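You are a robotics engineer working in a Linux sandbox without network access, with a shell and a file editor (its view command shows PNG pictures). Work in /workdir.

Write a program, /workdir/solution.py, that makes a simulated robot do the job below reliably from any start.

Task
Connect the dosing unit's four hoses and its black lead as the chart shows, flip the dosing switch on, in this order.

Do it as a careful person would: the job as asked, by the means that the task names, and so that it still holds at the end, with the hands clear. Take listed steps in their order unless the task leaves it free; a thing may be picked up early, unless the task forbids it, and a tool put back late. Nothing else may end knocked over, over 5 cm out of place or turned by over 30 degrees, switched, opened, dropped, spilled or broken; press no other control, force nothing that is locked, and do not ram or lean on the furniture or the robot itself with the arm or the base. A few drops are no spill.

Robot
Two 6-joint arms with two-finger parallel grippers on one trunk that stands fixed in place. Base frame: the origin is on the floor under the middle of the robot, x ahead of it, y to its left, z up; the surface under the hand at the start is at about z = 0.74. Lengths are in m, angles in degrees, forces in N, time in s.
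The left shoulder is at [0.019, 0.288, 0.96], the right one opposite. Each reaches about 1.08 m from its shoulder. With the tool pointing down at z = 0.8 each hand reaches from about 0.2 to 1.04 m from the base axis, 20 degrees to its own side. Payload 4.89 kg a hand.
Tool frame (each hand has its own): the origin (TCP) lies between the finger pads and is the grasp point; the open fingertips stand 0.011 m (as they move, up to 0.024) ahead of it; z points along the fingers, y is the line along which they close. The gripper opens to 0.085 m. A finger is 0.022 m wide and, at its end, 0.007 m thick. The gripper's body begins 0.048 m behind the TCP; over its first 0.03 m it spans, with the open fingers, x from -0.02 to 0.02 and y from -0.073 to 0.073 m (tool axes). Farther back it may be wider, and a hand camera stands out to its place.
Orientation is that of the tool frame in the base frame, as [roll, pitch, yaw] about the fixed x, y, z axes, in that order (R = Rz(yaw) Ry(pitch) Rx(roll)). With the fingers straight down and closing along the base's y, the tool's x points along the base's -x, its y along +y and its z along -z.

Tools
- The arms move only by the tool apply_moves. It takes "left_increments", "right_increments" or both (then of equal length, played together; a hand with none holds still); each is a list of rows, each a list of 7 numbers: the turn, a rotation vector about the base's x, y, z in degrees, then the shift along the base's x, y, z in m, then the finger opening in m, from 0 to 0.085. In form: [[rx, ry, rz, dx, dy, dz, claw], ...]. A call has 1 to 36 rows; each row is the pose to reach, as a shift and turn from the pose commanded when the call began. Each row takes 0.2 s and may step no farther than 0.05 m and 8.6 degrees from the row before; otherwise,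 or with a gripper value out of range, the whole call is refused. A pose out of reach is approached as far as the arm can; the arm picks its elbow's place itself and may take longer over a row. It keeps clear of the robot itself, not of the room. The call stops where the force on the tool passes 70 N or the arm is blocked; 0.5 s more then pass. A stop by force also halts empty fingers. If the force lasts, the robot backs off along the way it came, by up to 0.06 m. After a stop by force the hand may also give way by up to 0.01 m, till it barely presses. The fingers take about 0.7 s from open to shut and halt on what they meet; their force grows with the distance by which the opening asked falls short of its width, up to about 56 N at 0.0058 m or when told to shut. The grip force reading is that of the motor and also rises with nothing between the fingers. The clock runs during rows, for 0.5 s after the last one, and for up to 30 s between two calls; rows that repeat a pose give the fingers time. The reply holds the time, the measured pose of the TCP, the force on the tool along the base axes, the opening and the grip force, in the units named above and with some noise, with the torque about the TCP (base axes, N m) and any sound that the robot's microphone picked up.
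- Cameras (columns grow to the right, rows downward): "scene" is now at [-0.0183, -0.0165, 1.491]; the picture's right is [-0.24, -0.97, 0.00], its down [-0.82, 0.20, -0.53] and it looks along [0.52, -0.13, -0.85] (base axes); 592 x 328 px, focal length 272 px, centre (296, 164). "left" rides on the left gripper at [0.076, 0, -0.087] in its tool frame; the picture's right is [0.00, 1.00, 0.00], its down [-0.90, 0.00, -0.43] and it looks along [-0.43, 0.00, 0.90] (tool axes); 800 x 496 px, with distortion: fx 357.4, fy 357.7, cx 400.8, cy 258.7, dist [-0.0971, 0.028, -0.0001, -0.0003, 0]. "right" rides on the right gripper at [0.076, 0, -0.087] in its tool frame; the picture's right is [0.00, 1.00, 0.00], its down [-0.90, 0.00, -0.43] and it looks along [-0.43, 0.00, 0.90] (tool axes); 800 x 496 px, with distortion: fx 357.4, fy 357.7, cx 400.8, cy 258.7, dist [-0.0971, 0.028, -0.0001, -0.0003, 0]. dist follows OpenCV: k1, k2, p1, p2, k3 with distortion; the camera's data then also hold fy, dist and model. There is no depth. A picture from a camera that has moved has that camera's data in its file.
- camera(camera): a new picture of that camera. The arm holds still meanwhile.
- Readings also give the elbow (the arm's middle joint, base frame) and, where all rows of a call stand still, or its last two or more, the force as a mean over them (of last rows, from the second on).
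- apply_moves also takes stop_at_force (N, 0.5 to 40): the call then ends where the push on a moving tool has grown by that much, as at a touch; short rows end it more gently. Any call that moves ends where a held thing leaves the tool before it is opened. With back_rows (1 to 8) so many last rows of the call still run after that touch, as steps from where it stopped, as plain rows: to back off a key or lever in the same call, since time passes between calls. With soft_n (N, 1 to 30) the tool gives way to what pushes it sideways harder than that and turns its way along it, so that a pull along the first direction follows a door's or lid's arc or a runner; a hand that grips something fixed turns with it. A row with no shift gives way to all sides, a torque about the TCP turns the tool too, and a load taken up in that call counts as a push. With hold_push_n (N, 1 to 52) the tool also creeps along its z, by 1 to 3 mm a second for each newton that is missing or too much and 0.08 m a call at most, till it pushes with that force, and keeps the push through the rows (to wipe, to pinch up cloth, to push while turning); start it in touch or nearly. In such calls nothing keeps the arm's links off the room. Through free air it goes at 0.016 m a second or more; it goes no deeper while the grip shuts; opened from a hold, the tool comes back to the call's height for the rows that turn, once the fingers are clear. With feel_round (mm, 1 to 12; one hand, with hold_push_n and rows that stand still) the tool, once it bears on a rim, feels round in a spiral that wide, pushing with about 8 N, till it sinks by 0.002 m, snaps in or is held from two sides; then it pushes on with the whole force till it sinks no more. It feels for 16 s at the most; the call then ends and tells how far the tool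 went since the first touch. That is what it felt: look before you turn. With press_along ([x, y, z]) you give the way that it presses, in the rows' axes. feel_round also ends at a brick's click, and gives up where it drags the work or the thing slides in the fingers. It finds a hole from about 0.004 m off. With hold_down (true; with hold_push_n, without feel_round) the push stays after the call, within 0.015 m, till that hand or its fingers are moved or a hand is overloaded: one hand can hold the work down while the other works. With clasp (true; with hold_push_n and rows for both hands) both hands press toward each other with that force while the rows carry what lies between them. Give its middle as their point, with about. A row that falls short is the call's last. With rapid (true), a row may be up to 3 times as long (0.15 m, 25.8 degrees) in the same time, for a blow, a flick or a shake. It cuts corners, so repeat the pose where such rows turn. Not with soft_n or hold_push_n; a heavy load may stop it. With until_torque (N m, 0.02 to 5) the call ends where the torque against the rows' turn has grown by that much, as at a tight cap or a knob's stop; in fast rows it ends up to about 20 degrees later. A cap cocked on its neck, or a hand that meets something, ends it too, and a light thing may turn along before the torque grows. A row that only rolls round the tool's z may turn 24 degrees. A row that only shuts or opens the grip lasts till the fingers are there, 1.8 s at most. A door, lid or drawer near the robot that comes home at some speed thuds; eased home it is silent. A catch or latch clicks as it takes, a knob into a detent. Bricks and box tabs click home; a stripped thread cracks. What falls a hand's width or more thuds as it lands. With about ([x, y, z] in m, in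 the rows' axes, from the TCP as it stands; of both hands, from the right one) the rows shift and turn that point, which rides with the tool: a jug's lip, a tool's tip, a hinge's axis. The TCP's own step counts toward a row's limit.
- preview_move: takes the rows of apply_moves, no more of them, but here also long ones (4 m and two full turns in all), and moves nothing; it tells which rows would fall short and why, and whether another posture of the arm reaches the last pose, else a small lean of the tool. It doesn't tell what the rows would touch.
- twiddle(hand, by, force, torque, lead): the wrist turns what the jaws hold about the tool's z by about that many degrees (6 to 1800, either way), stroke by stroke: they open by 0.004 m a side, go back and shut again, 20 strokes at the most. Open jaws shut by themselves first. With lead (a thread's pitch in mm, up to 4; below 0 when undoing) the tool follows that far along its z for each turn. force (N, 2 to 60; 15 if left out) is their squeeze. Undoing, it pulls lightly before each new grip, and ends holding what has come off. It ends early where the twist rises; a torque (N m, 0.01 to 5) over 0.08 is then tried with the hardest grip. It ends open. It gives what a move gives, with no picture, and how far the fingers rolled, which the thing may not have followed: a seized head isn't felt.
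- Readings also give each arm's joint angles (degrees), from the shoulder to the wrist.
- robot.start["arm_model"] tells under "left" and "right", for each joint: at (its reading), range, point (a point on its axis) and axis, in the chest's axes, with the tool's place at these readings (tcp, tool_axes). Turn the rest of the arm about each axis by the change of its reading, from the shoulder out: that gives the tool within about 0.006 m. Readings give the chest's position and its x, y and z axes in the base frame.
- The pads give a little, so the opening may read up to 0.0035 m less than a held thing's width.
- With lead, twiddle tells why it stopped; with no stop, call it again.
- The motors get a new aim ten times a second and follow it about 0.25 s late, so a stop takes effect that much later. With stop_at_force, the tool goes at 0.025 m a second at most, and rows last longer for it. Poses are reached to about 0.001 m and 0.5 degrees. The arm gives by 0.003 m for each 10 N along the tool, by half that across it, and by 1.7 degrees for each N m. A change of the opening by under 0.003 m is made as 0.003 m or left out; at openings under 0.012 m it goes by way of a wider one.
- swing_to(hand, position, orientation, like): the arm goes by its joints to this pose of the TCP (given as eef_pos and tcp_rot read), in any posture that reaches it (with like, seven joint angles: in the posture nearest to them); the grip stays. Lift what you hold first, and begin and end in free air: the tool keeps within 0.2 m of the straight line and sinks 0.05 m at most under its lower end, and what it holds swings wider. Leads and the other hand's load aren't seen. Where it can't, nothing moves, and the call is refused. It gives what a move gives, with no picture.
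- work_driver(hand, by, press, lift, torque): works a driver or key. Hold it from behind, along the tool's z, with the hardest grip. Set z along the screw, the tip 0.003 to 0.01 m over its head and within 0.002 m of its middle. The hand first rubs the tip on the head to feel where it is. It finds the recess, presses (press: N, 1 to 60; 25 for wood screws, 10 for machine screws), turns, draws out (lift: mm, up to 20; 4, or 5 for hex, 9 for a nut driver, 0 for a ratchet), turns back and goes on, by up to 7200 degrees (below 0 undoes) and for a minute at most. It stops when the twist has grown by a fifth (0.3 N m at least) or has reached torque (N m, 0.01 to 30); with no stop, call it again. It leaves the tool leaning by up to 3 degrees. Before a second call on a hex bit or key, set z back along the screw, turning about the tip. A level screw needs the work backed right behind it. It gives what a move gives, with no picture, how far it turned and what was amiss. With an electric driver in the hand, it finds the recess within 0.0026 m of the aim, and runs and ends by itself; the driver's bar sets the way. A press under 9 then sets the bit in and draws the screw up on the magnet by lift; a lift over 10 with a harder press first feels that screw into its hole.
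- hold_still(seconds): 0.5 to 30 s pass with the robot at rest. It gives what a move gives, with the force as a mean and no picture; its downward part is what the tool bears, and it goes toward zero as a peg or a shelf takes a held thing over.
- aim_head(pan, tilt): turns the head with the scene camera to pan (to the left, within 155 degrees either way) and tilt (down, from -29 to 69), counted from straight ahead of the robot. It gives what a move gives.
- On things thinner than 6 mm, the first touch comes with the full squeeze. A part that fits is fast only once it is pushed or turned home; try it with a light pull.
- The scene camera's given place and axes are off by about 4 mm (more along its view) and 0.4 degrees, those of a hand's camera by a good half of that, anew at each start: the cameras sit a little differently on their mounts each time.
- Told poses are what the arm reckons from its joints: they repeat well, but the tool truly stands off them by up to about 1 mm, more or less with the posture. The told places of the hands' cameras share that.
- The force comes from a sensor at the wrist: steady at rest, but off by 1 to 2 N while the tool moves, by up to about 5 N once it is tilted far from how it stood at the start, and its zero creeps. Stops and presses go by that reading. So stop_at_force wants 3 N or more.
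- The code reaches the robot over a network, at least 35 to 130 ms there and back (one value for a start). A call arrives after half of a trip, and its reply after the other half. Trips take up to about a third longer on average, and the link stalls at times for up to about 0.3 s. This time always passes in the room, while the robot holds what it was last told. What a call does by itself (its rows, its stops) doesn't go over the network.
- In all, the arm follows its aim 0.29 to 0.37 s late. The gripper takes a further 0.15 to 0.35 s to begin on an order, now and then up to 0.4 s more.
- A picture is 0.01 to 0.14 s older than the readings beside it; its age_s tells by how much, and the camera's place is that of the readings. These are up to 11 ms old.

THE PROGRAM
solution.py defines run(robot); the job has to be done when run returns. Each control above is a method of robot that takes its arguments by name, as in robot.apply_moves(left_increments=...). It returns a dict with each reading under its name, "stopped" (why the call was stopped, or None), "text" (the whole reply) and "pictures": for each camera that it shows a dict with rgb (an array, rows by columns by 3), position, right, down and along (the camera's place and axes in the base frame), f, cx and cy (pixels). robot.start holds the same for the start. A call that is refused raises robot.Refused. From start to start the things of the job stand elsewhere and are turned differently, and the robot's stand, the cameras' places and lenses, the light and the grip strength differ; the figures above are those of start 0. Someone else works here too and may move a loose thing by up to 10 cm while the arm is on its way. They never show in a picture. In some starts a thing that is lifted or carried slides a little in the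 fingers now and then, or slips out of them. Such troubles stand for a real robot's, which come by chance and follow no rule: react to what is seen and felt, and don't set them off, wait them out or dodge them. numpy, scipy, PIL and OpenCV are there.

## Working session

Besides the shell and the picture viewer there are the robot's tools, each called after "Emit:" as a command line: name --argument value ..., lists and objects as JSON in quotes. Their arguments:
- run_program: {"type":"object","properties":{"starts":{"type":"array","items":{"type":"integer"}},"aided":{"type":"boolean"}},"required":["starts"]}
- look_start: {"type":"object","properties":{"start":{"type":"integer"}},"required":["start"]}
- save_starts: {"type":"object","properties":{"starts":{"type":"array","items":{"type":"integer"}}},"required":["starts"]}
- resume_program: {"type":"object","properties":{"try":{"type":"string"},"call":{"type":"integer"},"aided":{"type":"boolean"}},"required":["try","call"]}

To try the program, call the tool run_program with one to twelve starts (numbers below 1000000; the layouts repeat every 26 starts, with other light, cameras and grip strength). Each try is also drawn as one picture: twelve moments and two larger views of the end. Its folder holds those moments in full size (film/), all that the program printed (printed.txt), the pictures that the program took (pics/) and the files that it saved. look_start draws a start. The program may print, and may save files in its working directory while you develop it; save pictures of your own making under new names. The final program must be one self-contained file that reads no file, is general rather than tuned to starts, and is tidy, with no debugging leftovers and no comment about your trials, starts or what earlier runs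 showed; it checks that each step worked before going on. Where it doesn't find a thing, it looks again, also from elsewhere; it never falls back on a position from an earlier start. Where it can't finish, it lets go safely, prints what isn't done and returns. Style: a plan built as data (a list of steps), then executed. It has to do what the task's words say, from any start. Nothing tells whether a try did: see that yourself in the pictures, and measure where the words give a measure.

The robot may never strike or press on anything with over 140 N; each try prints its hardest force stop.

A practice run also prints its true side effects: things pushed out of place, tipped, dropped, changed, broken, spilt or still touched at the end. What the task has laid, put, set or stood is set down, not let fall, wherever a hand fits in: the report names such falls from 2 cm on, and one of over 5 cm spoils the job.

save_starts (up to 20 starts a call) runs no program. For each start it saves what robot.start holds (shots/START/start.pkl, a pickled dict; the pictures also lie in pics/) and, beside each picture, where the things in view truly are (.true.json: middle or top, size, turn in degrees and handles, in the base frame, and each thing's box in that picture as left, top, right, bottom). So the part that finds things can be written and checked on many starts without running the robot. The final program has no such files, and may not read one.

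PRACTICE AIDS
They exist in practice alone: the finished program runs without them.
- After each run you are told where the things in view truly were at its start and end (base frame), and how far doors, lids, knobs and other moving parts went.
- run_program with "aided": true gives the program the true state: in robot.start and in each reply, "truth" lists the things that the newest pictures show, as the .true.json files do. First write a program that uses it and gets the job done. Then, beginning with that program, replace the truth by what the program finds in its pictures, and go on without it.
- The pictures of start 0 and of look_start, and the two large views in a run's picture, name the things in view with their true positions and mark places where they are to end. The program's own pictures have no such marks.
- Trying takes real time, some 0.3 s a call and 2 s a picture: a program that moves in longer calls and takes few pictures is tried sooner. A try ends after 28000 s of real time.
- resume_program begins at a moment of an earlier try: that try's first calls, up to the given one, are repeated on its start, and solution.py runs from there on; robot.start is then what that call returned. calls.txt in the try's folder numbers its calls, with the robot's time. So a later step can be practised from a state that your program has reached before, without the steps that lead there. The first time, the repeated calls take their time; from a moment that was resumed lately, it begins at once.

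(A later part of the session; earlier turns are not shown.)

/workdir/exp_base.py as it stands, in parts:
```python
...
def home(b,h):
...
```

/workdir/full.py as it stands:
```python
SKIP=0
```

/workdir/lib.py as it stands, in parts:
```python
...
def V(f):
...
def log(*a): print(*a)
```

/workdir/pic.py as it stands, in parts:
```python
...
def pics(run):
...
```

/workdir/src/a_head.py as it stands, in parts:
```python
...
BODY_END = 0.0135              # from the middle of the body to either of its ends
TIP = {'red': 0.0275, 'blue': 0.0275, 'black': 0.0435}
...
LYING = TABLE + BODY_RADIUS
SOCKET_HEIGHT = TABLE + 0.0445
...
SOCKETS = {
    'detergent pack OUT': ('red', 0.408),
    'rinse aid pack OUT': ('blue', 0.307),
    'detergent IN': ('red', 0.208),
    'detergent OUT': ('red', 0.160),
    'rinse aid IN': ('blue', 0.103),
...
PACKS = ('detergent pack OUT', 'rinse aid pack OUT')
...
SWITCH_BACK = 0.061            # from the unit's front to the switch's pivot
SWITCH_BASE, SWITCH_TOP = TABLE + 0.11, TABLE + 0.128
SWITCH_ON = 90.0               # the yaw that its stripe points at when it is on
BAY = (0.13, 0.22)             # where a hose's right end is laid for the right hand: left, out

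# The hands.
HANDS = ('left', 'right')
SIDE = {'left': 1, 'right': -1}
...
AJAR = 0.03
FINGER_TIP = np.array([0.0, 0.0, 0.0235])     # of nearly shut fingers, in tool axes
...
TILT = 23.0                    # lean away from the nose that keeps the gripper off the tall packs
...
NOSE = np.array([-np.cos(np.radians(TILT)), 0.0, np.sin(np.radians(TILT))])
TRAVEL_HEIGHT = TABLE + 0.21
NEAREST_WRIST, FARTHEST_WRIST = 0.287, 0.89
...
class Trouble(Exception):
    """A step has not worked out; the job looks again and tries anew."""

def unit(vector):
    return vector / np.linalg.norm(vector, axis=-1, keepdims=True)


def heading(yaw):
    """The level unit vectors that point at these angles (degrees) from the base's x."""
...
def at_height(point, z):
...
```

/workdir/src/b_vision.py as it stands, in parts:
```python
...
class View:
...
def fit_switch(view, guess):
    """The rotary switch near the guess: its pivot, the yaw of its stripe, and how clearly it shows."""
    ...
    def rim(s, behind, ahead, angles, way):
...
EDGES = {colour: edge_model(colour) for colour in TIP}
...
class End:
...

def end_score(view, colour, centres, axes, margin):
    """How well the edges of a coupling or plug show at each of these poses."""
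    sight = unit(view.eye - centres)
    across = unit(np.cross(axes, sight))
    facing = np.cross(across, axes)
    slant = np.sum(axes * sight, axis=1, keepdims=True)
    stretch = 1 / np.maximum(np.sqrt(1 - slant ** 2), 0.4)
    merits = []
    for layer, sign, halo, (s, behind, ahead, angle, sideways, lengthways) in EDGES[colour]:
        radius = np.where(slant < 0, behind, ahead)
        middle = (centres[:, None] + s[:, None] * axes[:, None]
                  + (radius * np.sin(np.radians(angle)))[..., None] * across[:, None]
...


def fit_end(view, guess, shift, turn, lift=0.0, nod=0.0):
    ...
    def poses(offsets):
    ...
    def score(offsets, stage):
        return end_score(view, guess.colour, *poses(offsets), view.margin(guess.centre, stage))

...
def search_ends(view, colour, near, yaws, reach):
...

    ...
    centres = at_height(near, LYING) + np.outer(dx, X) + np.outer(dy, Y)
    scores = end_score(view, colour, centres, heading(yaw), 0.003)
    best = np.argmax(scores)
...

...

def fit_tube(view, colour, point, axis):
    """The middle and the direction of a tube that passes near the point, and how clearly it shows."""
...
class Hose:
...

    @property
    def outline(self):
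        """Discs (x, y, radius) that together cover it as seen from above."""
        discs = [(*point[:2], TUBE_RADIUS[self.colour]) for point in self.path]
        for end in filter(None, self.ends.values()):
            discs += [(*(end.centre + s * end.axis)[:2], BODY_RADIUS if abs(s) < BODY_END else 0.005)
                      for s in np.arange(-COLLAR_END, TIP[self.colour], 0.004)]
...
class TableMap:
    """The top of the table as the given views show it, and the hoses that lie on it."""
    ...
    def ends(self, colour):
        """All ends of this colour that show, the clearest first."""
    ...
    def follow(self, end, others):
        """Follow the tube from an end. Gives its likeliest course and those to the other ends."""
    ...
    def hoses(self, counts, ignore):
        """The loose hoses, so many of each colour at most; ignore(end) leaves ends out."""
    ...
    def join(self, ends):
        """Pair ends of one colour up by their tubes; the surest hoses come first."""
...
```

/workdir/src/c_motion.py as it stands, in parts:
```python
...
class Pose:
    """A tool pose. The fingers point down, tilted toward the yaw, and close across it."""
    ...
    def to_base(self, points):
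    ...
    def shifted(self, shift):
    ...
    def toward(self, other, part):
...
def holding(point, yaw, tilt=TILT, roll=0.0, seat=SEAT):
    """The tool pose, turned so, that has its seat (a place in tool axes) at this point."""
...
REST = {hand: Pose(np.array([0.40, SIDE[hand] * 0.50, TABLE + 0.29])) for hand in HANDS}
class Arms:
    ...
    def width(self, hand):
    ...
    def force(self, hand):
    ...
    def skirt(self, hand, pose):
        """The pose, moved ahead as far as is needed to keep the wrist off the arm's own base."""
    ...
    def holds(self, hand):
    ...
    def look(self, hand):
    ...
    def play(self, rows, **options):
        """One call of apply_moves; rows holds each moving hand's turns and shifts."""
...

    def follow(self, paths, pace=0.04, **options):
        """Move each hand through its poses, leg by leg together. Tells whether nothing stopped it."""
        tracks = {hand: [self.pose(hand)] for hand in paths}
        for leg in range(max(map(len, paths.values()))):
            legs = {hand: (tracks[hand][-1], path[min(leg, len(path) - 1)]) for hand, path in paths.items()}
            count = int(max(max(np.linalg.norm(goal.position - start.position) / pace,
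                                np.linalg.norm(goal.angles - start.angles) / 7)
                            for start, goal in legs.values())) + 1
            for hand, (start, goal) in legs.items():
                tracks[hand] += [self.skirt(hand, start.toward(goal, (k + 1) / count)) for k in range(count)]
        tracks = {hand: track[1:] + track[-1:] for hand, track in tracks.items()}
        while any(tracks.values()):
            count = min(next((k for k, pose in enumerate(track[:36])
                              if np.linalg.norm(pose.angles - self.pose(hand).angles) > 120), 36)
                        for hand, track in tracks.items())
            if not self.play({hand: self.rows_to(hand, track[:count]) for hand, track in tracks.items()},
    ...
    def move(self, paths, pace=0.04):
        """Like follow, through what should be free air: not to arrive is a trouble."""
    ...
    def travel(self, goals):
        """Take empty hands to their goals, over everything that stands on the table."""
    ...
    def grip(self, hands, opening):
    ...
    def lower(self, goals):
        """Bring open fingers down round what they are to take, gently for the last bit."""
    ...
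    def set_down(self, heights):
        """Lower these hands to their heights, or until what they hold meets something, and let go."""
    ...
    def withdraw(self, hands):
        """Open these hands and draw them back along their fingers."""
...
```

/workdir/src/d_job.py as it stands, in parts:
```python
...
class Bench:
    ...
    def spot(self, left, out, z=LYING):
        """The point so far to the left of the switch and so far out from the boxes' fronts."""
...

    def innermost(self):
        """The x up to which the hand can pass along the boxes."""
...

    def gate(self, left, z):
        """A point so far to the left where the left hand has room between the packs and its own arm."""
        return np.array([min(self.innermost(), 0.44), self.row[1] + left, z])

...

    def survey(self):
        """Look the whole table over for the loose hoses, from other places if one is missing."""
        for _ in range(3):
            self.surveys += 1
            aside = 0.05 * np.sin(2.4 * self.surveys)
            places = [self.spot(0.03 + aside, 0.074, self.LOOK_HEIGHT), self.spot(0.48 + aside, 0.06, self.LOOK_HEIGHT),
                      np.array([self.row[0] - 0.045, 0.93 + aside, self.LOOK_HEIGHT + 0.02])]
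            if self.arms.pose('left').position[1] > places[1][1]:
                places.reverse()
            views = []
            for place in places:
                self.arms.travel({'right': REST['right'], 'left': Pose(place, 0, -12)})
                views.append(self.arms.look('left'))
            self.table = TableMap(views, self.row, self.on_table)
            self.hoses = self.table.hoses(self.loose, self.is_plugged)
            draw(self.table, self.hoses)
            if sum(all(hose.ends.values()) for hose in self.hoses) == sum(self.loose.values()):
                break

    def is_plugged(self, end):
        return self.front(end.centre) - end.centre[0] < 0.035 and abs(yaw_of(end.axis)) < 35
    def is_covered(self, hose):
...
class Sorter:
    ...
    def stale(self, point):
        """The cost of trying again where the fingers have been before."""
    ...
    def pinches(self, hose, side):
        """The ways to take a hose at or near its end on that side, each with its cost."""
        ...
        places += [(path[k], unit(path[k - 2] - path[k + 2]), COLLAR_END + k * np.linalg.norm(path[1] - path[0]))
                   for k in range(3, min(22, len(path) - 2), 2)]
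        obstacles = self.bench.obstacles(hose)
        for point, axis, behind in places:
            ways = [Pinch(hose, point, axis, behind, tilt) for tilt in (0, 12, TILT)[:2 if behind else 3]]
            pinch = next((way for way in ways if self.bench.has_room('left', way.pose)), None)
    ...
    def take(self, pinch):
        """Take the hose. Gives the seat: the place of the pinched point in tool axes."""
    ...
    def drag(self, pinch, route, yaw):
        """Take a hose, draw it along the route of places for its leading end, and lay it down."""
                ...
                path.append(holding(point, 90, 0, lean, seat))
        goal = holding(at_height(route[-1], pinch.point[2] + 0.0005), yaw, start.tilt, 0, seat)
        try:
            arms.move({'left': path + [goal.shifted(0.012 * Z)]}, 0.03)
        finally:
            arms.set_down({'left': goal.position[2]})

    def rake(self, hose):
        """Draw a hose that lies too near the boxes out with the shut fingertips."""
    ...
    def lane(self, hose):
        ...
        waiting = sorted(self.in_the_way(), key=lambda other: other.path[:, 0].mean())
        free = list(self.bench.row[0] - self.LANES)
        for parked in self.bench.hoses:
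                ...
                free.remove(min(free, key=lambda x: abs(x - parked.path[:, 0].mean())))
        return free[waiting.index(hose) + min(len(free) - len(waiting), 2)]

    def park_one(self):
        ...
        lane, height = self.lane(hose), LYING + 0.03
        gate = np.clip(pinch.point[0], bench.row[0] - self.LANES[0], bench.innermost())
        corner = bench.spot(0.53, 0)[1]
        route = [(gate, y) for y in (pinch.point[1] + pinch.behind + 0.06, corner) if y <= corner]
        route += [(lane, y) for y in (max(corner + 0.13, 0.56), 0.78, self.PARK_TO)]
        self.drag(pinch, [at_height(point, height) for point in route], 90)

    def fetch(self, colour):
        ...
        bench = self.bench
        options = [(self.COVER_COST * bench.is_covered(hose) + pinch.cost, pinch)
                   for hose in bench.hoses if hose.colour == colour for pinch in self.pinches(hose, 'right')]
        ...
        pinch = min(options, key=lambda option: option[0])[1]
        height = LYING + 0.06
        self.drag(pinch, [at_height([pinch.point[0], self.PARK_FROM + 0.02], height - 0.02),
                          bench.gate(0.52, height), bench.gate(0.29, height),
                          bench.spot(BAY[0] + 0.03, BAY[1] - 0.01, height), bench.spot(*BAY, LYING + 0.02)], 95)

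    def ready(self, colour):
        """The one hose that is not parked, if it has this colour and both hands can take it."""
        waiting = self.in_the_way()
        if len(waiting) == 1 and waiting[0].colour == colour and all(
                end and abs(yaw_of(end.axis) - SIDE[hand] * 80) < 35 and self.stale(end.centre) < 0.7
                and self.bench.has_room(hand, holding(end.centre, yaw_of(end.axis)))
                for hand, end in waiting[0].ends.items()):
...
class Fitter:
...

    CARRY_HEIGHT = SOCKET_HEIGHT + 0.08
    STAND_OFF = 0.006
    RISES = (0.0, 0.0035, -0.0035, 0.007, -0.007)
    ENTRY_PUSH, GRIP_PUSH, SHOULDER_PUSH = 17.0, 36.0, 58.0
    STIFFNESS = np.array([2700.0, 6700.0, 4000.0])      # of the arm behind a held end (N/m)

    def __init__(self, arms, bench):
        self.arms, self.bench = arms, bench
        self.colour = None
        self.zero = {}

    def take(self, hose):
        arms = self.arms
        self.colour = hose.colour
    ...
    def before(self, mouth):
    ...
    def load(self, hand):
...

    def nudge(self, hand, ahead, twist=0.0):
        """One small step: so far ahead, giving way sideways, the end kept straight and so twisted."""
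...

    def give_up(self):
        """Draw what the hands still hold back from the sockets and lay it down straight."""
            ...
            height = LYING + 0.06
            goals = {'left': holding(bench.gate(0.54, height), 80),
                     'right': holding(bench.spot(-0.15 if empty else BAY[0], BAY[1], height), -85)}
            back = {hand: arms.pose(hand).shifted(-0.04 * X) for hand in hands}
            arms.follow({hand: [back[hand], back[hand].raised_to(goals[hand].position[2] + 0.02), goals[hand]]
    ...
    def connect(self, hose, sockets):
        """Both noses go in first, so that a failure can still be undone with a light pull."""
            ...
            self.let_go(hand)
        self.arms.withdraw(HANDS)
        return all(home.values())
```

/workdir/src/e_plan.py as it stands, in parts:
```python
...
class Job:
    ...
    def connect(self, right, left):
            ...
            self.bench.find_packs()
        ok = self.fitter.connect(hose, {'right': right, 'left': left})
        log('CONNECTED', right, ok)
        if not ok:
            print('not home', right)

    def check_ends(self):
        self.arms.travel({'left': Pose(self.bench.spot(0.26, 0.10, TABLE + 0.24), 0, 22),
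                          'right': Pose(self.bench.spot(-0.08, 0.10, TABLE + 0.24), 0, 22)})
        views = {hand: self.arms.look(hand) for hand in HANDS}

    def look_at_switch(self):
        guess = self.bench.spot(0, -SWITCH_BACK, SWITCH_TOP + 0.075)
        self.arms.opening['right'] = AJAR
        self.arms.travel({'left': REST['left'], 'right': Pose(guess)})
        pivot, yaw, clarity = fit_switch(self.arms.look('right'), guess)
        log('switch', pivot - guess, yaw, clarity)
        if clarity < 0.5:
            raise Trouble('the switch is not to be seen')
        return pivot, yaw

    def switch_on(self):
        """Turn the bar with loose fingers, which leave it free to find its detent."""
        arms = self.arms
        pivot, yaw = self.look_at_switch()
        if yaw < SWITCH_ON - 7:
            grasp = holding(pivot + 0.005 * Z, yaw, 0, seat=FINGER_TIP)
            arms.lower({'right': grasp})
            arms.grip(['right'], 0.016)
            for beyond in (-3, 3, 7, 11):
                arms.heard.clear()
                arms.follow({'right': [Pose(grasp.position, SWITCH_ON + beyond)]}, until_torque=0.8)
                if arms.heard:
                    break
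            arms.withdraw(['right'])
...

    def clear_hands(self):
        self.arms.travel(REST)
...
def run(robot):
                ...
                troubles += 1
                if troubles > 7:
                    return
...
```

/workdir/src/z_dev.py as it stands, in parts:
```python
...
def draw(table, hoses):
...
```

View /workdir/v/a.png

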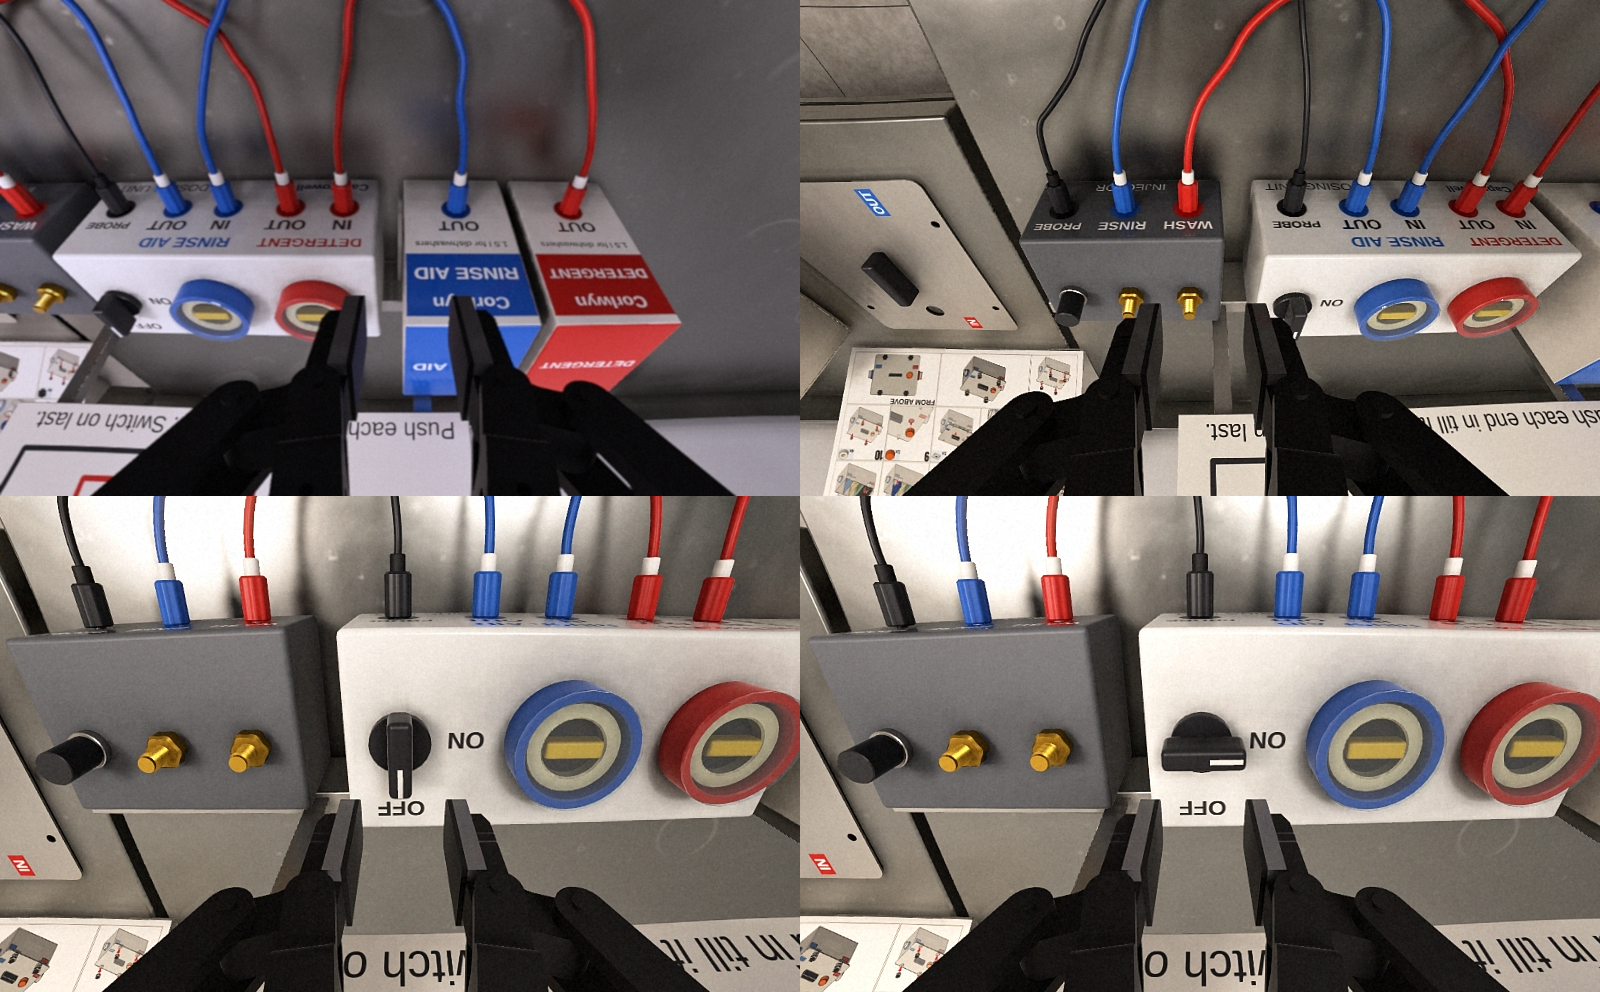

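```bash
cd /workdir && cp -r src src_025 && python3 - <<'EOF'
def sub(s,old,new):
    assert s.count(old)==1,(s.count(old),old)
    return s.replace(old,new)
def between(s,a,b): return s[s.index(a):s.index(b)]

p='src/a_head.py'; s=open(p).read()
s=sub(s,"BAY = (0.13, 0.22)             # where a hose's right end is laid for the right hand: left, out\n","")
s=sub(s,between(s,"SEAT = ","TRAVEL_HEIGHT"),'''NOSE = np.array([-np.cos(np.radians(TILT)), 0.0, np.sin(np.radians(TILT))])     # in tool axes
SEAT = np.array([-0.0057, 0.0, 0.0230])       # the middle of a held body, in tool axes
''')
s=sub(s,'''def unit(vector):''','''class Impasse(Exception):
    """A step has failed in a way that trying anew cannot mend."""


def unit(vector):''')
open(p,'w').write(s)

p='src/b_vision.py'; s=open(p).read()
s=sub(s,'''def end_score(view, colour, centres, axes, margin):
    """How well the edges of a coupling or plug show at each of these poses."""''','''def end_score(view, edges, centres, axes, margin):
    """How well these edges of a coupling or plug show at each of these poses."""''')
s=sub(s,"lengthways) in EDGES[colour]:","lengthways) in edges:")
s=sub(s,"end_score(view, guess.colour, *poses","end_score(view, EDGES[guess.colour], *poses")
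s=sub(s,"end_score(view, colour, centres, heading(yaw), 0.003)","end_score(view, EDGES[colour], centres, heading(yaw), 0.003)")
s=sub(s,'''def fit_tube(view''','''def plugged_clarity(view, colour, mouth):
    """How clearly the body and the tube of an end show sticking out of this socket."""
    steps = np.arange(-0.005, 0.0051, 0.001)
    centres = mouth - BODY_END * X + (steps[:, None, None] * X + steps[None, :, None] * Y).reshape(-1, 3)
    return end_score(view, EDGES[colour][:3], centres, np.tile(X, (len(centres), 1)), 0.002).max()


def fit_tube(view''')
open(p,'w').write(s)

p='src/c_motion.py'; s=open(p).read()
s=sub(s,between(s,"    def follow(self, paths","        tracks = {hand: track[1:]"),'''    def follow(self, paths, pace=0.04, **options):
        """Move each hand through its poses, leg by leg together. Tells whether nothing stopped it."""
        def split(starts, goals):
            count = int(max(max(np.linalg.norm(goals[hand].position - start.position) / pace,
                                np.linalg.norm(goals[hand].angles - start.angles) / 7)
                            for hand, start in starts.items())) + 1
            return [{hand: start.toward(goals[hand], (k + 1) / count) for hand, start in starts.items()}
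                    for k in range(count)]

        stops = [{hand: self.pose(hand) for hand in paths}]
        for leg in range(max(map(len, paths.values()))):
            for stop in split(stops[-1], {hand: path[min(leg, len(path) - 1)] for hand, path in paths.items()}):
                stops += split(stops[-1], {hand: self.skirt(hand, pose) for hand, pose in stop.items()})
        tracks = {hand: [stop[hand] for stop in stops] for hand in paths}
''')
open(p,'w').write(s)

p='src/d_job.py'; s=open(p).read()
s=sub(s,between(s,"    def survey(self):","    def is_plugged"),'''    def survey(self):
        """Look the whole table over for the loose hoses, and from other places too if one is missing."""
        views = []
        for ahead, lift in ((0.0, 0.0), (0.07, 0.02), (-0.03, 0.04)):
            self.surveys += 1
            shift = np.array([ahead, 0.05 * np.sin(2.4 * self.surveys), self.LOOK_HEIGHT + lift])
            places = [self.spot(0.03, 0.074, 0), self.spot(0.48, 0.06, 0), np.array([self.lanes[3], 0.88, 0.02])]
            if self.arms.pose('left').position[1] > places[1][1]:
                places.reverse()
            for place in places:
                self.arms.travel({'right': REST['right'], 'left': Pose(place + shift, 0, -12)})
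                views.append(self.arms.look('left'))
            self.table = TableMap(views, self.row, self.on_table)
            self.hoses = self.table.hoses(self.loose, self.is_plugged)
            draw(self.table, self.hoses)
            if sum(all(hose.ends.values()) for hose in self.hoses) == sum(self.loose.values()):
                break

''')
s=sub(s,'''    def innermost(self):''','''    @property
    def lanes(self):
        """The x of the five lanes, left of the boxes, in which hoses are parked."""
        return max(self.row[0] - 0.235, 0.33) + 0.06 * np.arange(5)

    def innermost(self):''')
s=sub(s,'''    def gate(self, left, z):''','''    def bay(self, z):
        """The place before the boxes, clear of the connected hoses, for a hose's right end."""
        places = np.array([self.spot(left, out, z) for left in np.arange(0.10, 0.165, 0.01)
                           for out in (0.215, 0.225, 0.235)])
        strays = self.table.strays(self.hoses)
        gaps = np.linalg.norm(places[:, None, :2] - strays[:, :2], axis=-1).min(axis=1, initial=0.04)
        usual = self.spot(0.13 + 0.025 * np.sin(1.7 * self.surveys), 0.215, z)
        return places[np.argmax(gaps - 0.15 * np.linalg.norm(places - usual, axis=1))]

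    def gate(self, y, z):''')
s=sub(s,"A point so far to the left where the left hand has room between the packs and its own arm.","The point at this y and z where the left hand has room between the boxes and its own arm.")
s=sub(s,"self.row[1] + left, z])","y, z])")
s=sub(s,between(s,"    LANES = ","    SLACK"),"    PARK_FROM = 0.55                           # y\n")
s=sub(s,"for k in range(3, min(22, len(path) - 2), 2)]","for k in range(3, min(44, len(path) - 2), 2)]")
s=sub(s,"for tilt in (0, 12, TILT)[:2 if behind else 3]]","for tilt in (0, 12, -12, TILT, -TILT)[:3 if behind else 5]]")
s=sub(s,'''        goal = holding(at_height(route[-1], pinch.point[2] + 0.0005), yaw, start.tilt, 0, seat)
''','''        goal = holding(at_height(route[-1], pinch.point[2] + 0.0005), yaw, max(start.tilt, 0), 0, seat)
''')
s=sub(s,'''            arms.set_down({'left': goal.position[2]})
''','''            arms.set_down({'left': goal.position[2]})
        self.tried.clear()
''')
s=sub(s,"free = list(self.bench.row[0] - self.LANES)","free = list(self.bench.lanes)")
s=sub(s,"min(len(free) - len(waiting), 2)]","min(len(free) - len(waiting), 1)]")
s=sub(s,"bench.row[0] - self.LANES[0], bench.innermost())","bench.row[0] - 0.235, bench.innermost())")
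s=sub(s,"        route += [(lane, y) for y in (max(corner + 0.13, 0.56), 0.78, self.PARK_TO)]\n",
"""        base = self.arms.base['left']
        farthest = min(base[1] + np.sqrt(0.85 ** 2 - (lane - base[0]) ** 2), 1.14)
        route += [(lane, y) for y in (max(corner + 0.13, 0.56), 0.78, farthest)]
""")
s=sub(s,between(s,"        options = [(self.COVER_COST * bench.is_covered(hose) + pinch.cost, pinch)","    def ready("),'''        height = LYING + 0.06
        corner, bay = bench.gate(bench.row[1] + 0.52, height), bench.bay(height - 0.03)
        options = [(self.COVER_COST * bench.is_covered(hose) + pinch.cost + 0.2 * abs(pinch.point[0] - corner[0]), pinch)
                   for hose in bench.hoses if hose.colour == colour for pinch in self.pinches(hose, 'right')]
        if not options:
            raise Trouble(f'no {colour} hose is to be seen within reach')
        pinch = min(options, key=lambda option: option[0])[1]
        self.drag(pinch, [at_height([pinch.point[0], self.PARK_FROM], height - 0.02), corner,
                          bench.gate(bay[1] + 0.015, height), bay], 85)

''')
s=sub(s,"self.stale(end.centre) < 0.7","self.stale(end.centre) < 0.4")
s=sub(s,between(s,"    CARRY_HEIGHT = ","    def take(self, hose):"),'''    CARRY_HEIGHT = SOCKET_HEIGHT + 0.08
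    STAND_OFF = 0.006
    RISES = (0.0, 0.0035, -0.0035, 0.007, -0.007)
    ENTRY_PUSH, GRIP_PUSH, SHOULDER_PUSH = 20.0, 35.0, 56.0
    STIFFNESS = np.array([2700.0, 6700.0, 4000.0])      # of the arm behind a held end (N/m)
    PLAY = 0.002                                        # how far up or down the hand gives way

    def __init__(self, arms, bench):
        self.arms, self.bench = arms, bench
        self.colour = None
        self.zero, self.level, self.twist = {}, {}, {}

''')
s=sub(s,between(s,"    def nudge(self, hand","    def give_up"),'''    def body(self, hand):
        return self.arms.pose(hand).to_base(SEAT)

    def nudge(self, hand, ahead):
        """One small step: so far ahead, giving way sideways, with the end kept straight but twisted."""
        pose = self.arms.pose(hand)
        straight = Rotation.from_euler('x', -SIDE[hand] * self.twist[hand], degrees=True) * holding(X, 0).turn
        turn = 0.75 * (straight * pose.turn.inv()).as_rotvec()
        turn = Rotation.from_rotvec(turn * min(1, np.radians(8) / (np.linalg.norm(turn) + 1e-9)))
        lever = -pose.turn.apply(SEAT + TIP[self.colour] * NOSE)
        shift = ahead * X + [0, 0.6, 0.6] * self.load(hand) / self.STIFFNESS
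        high = self.body(hand)[2] + shift[2] - self.level[hand]
        shift[2] -= 0.7 * (high - np.clip(high, -self.PLAY, self.PLAY))
        self.arms.play({hand: [[*turn.as_rotvec(degrees=True), *(shift + turn.apply(lever) - lever)]]})

    def push(self, hand, limit, twists):
        """Push ahead up to this force, twisting once it gets hard, until the end snaps in.

        Gives how far the end has gone since it first touched.
        """
        arms = self.arms
        twists, touch = list(twists), None
        trace = []
        for _ in range(80):
            push, place = -self.load(hand)[0], self.body(hand)[0]
            trace.append('%.1f:%.0f' % (1000 * (place + TIP[self.colour] - self.bench.row[0]), push) + ('(%d)' % self.twist[hand] if self.twist[hand] else ''))
            if touch is None and push > 2.5:
                touch = place
            if self.snapped() or not arms.holds(hand) or push > limit - 4 and not twists:
                break
            if twists and push > 0.55 * limit:
                self.twist[hand] = twists.pop(0)
            self.nudge(hand, min(0.003, (limit - push) / self.STIFFNESS[0]))
        log('push', hand, self.colour, ' '.join(trace), arms.heard, 'z %.1f' % (1000 * (self.body(hand)[2] - SOCKET_HEIGHT)))
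        return place - (place if touch is None else touch)

    def snapped(self):
        return any('snap' in sound or 'click' in sound for sound in self.arms.heard)

    def ease(self, hand):
        """Take the push off, leaving the end where it is."""
        for _ in range(4):
            if self.load(hand)[0] < -3:
                self.nudge(hand, self.load(hand)[0] / 3500)

    def enter(self, hand, mouth):
        """Get the nose into the socket, trying higher and lower if it meets the rim.

        A pack that stands forward slides back to its rail first. Tells whether the end is home already.
        """
        arms = self.arms
        arms.heard.clear()
        for rise in self.RISES:
            arms.move({hand: [self.before(mouth + rise * Z)]}, 0.01)
            arms.play({hand: [[0] * 6] * 2})
            self.zero[hand], self.level[hand], self.twist[hand] = arms.force(hand), mouth[2] + rise, 0
            slide = max(self.bench.row[0] - mouth[0] - 0.001, 0)
            depth = self.push(hand, self.ENTRY_PUSH, (-4, -8, -4, 0)) - slide
            if not arms.holds(hand):
                raise Trouble(f'the {hand} hand has lost its end of the hose')
            if self.snapped() or depth > 0.0025:
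                return self.snapped()
            self.ease(hand)
            arms.move({hand: [arms.pose(hand).shifted(-0.006 * X)]}, 0.01)
            mouth = mouth + slide * X
        raise Trouble(f'the {hand} end does not find its socket')

    def press_home(self, hand):
        """Push an entered end until it snaps; if the grip is too weak for that, by its shoulder."""
        arms = self.arms
        arms.heard.clear()
        collar = at_height(self.body(hand) - 0.023 * X, self.level[hand] - 0.002)
        self.level[hand] = np.mean([self.level[hand], self.body(hand)[2]])
        to_and_fro = [7, 14, 21, 28, 21, 14, 7, 0]
        self.push(hand, self.GRIP_PUSH, to_and_fro)
        for _ in range(3):
            self.ease(hand)
            if self.snapped():
                return True
            arms.grip([hand], AJAR)
            arms.move({hand: [holding(collar, 0)]}, 0.01)
            arms.grip([hand], 0.0)
            log('regrip', arms.width(hand))
            self.level[hand], self.twist[hand] = collar[2], 0
            self.push(hand, self.SHOULDER_PUSH, 2 * to_and_fro)
        return self.snapped()

    def let_go(self, hand):
        self.ease(hand)
        self.arms.grip([hand], AJAR)

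''')
s=sub(s,'''            goals = {'left': holding(bench.gate(0.54, height), 80),
                     'right': holding(bench.spot(-0.15 if empty else BAY[0], BAY[1], height), -85)}
''','''            bay = bench.bay(height)
            goals = {'left': holding(bench.gate(bay[1] + 0.43, height), 80),
                     'right': holding(bay - 0.28 * bool(empty) * Y, -95)}
''')
s=sub(s,'''        self.arms.withdraw(HANDS)
        return all(home.values())
''','''        self.arms.withdraw(HANDS)
        for hand, name in sockets.items():
            if not home[hand]:
                raise Impasse(f'the end in {name} does not click home')
''')
open(p,'w').write(s)

p='src/e_plan.py'; s=open(p).read()
s=sub(s,between(s,"        ok = self.fitter.connect","    def switch_on"),'''        self.fitter.connect(hose, {'right': right, 'left': left})
        self.sorter.tried.clear()
        log('CONNECTED', right)

    def check_ends(self):
        """See from above that an end sticks out of every socket."""
        arms, bench = self.arms, self.bench
        bench.mouths.update({name: bench.mouths[name] * [0, 1, 1] + bench.row * X for name in PACKS})
        unseen = set(SOCKETS)
        for aside, out in ((0.0, -0.05), (0.06, -0.03), (-0.06, 0.0)):
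            arms.travel({hand: Pose(bench.spot(left + aside, out, TRAVEL_HEIGHT + 0.02))
                         for hand, left in (('left', 0.27), ('right', -0.08))})
            for view in [arms.look(hand) for hand in HANDS]:
                log('plugged', [round(float(plugged_clarity(view, SOCKETS[name][0], bench.mouths[name])), 2) for name in SOCKETS])
                unseen -= {name for name in unseen
                           if plugged_clarity(view, SOCKETS[name][0], bench.mouths[name]) > 0.45}
            if not unseen:
                return
        raise Impasse('no end shows in ' + ', '.join(sorted(unseen)))

    def look_at_switch(self, yaw):
        """The switch's pivot and the yaw of its stripe, as seen with the hand turned to this yaw."""
        for height in (0.075, 0.11, 0.05):
            above = self.bench.spot(0, -SWITCH_BACK, SWITCH_TOP + height)
            self.arms.opening['right'] = AJAR
            self.arms.travel({'left': REST['left'], 'right': Pose(above, yaw)})
            pivot, stripe, clarity = fit_switch(self.arms.look('right'), above)
            log('switch', pivot - above, stripe, clarity)
            if clarity > 0.5:
                return pivot, stripe
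        raise Trouble('the switch is not to be seen')

''')
s=sub(s,between(s,"        pivot, yaw = self.look_at_switch()","    def clear_hands"),'''        pivot, stripe = self.look_at_switch(0)
        grasp = holding(pivot + 0.006 * Z, stripe, 0, seat=FINGER_TIP)
        arms.lower({'right': grasp})
        arms.grip(['right'], 0.016)
        arms.heard.clear()
        for beyond in (-3, 3, 7, 11):
            arms.follow({'right': [Pose(grasp.position, SWITCH_ON + beyond)]}, until_torque=0.8)
            if arms.heard and beyond > 0:
                break
        arms.withdraw(['right'])
        if self.look_at_switch(SWITCH_ON)[1] < SWITCH_ON - 7:
            raise Trouble('the switch does not point at ON')

''')
s=sub(s,"if troubles > 7:","if troubles > 9:")
open(p,'w').write(s)
EOF
./build.sh full.py; python3 - <<'EOF'
import sys; sys.path.insert(0,'/workdir')
from lib import *
from pic import pics
P=pics('025_start15')
print(SEAT-np.array([-0.0029,0,0.0218]),0.003*NOSE)
for n in (1441,1438,1439,5,6):
    v=V(P[n]); print(n,[round(float(plugged_clarity(v,c,np.array([0.504,-0.214+u,SOCKET_HEIGHT]))),2) for c,u in SOCKETS.values()])
EOF
```

```text
1385 solution.py
[-0.0028  0.      0.0012] [-0.0028  0.      0.0012]
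1441 [0.01, 0.0, 0.95, 0.93, 0.93, 0.93, 0.98, 0.87, 0.87, 0.99]
1438 [0.9, 0.88, 0.88, 0.91, 0.87, 0.88, 0.54, 0.45, 0.0, 0.11]
1439 [0.01, 0.04, 0.94, 0.87, 0.9, 0.88, 0.95, 0.9, 0.83, 0.38]
5 [0.06, 0.09, 0.1, 0.07, 0.11, 0.12, 0.28, 0.02, 0.04, 0.13]
6 [0.0, 0.04, 0.04, 0.1, 0.06, 0.08, 0.24, 0.07, 0.18, 0.05]
```

```bash
cd /workdir && ls && wc -l src/*.py solution.py && cat build.sh full.py && cat src/a_head.py
```

```text
__pycache__
build.sh
exp1.py
exp2.py
exp3.py
exp4.py
exp5.py
exp6.py
exp_base.py
full.py
geo.py
lib.py
mont.py
pic.py
pics
runs
shots
solution.py
src
src_025
src_old
start0
t1.py
t10.py
t11.py
t12.py
t2.py
t3.py
t4.py
t5.py
t6.py
t7.py
t8.py
t9.py
v
    83 src/a_head.py
   452 src/b_vision.py
   183 src/c_motion.py
   517 src/d_job.py
   105 src/e_plan.py
    44 src/z_dev.py
  1385 solution.py
  2769 total
#!/bin/bash
cd /workdir; cat src/[a-y]_*.py src/z_dev.py $1 > solution.py; python3 -m py_compile solution.py && wc -l solution.py
SKIP=0
"""Connect a dosing unit's four hoses and its probe lead as its chart shows, then switch it on."""
from dataclasses import dataclass

import cv2
import numpy as np
from scipy.spatial.transform import Rotation

X, Y, Z = np.eye(3)

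# The bench and the things on it (m).
TABLE = 0.74
TABLE_DEPTH = 0.285            # free top between the fronts of the boxes and the near edge
BODY_RADIUS = 0.0085           # of a coupling or plug, which is held by its body
TUBE_RADIUS = {'red': 0.0035, 'blue': 0.0035, 'black': 0.0025}
COLLAR_END = 0.0235            # from the middle of the body back to where the tube begins
BODY_END = 0.0135              # from the middle of the body to either of its ends
TIP = {'red': 0.0275, 'blue': 0.0275, 'black': 0.0435}
CLEAR_END = {'red': 0.45, 'blue': 0.45, 'black': 0.55}     # the least clarity that counts as seen
HOSE_LENGTH = 0.42
HOSE_COUNT = {'red': 2, 'blue': 2, 'black': 1}
LYING = TABLE + BODY_RADIUS
SOCKET_HEIGHT = TABLE + 0.0445
DISC_RADIUS = 0.013

# Each socket's colour and its distance to the left of the dosing switch.
SOCKETS = {
    'detergent pack OUT': ('red', 0.408),
    'rinse aid pack OUT': ('blue', 0.307),
    'detergent IN': ('red', 0.208),
    'detergent OUT': ('red', 0.160),
    'rinse aid IN': ('blue', 0.103),
    'rinse aid OUT': ('blue', 0.055),
    'unit PROBE': ('black', 0.0),
    'injector WASH': ('red', -0.091),
    'injector RINSE': ('blue', -0.146),
    'injector PROBE': ('black', -0.201),
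}
PACKS = ('detergent pack OUT', 'rinse aid pack OUT')
PACK_WIDTH = 0.096
FIXED_SPAN = (-0.24, 0.25)     # of the injector and the dosing unit, to the left of the switch
SWITCH_BACK = 0.061            # from the unit's front to the switch's pivot
SWITCH_BASE, SWITCH_TOP = TABLE + 0.11, TABLE + 0.128
SWITCH_ON = 90.0               # the yaw that its stripe points at when it is on

# The hands.
HANDS = ('left', 'right')
SIDE = {'left': 1, 'right': -1}
WIDE_OPEN = 0.085
AJAR = 0.03
FINGER_TIP = np.array([0.0, 0.0, 0.0235])     # of nearly shut fingers, in tool axes
FINGER_WIDTH = 0.022
TILT = 23.0                    # lean away from the nose that keeps the gripper off the tall packs
NOSE = np.array([-np.cos(np.radians(TILT)), 0.0, np.sin(np.radians(TILT))])     # in tool axes
SEAT = np.array([-0.0057, 0.0, 0.0230])       # the middle of a held body, in tool axes
TRAVEL_HEIGHT = TABLE + 0.21
NEAREST_WRIST, FARTHEST_WRIST = 0.287, 0.89
NEAREST_TO_TRUNK = 0.24


class Trouble(Exception):
    """A step has not worked out; the job looks again and tries anew."""


class Impasse(Exception):
    """A step has failed in a way that trying anew cannot mend."""


def unit(vector):
    return vector / np.linalg.norm(vector, axis=-1, keepdims=True)


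def heading(yaw):
    """The level unit vectors that point at these angles (degrees) from the base's x."""
    angle = np.radians(yaw)
    return np.stack([np.cos(angle), np.sin(angle), np.zeros_like(angle)], axis=-1)


def yaw_of(vector):
    return np.degrees(np.arctan2(vector[1], vector[0]))


def at_height(point, z):
    return np.array([point[0], point[1], z])
```

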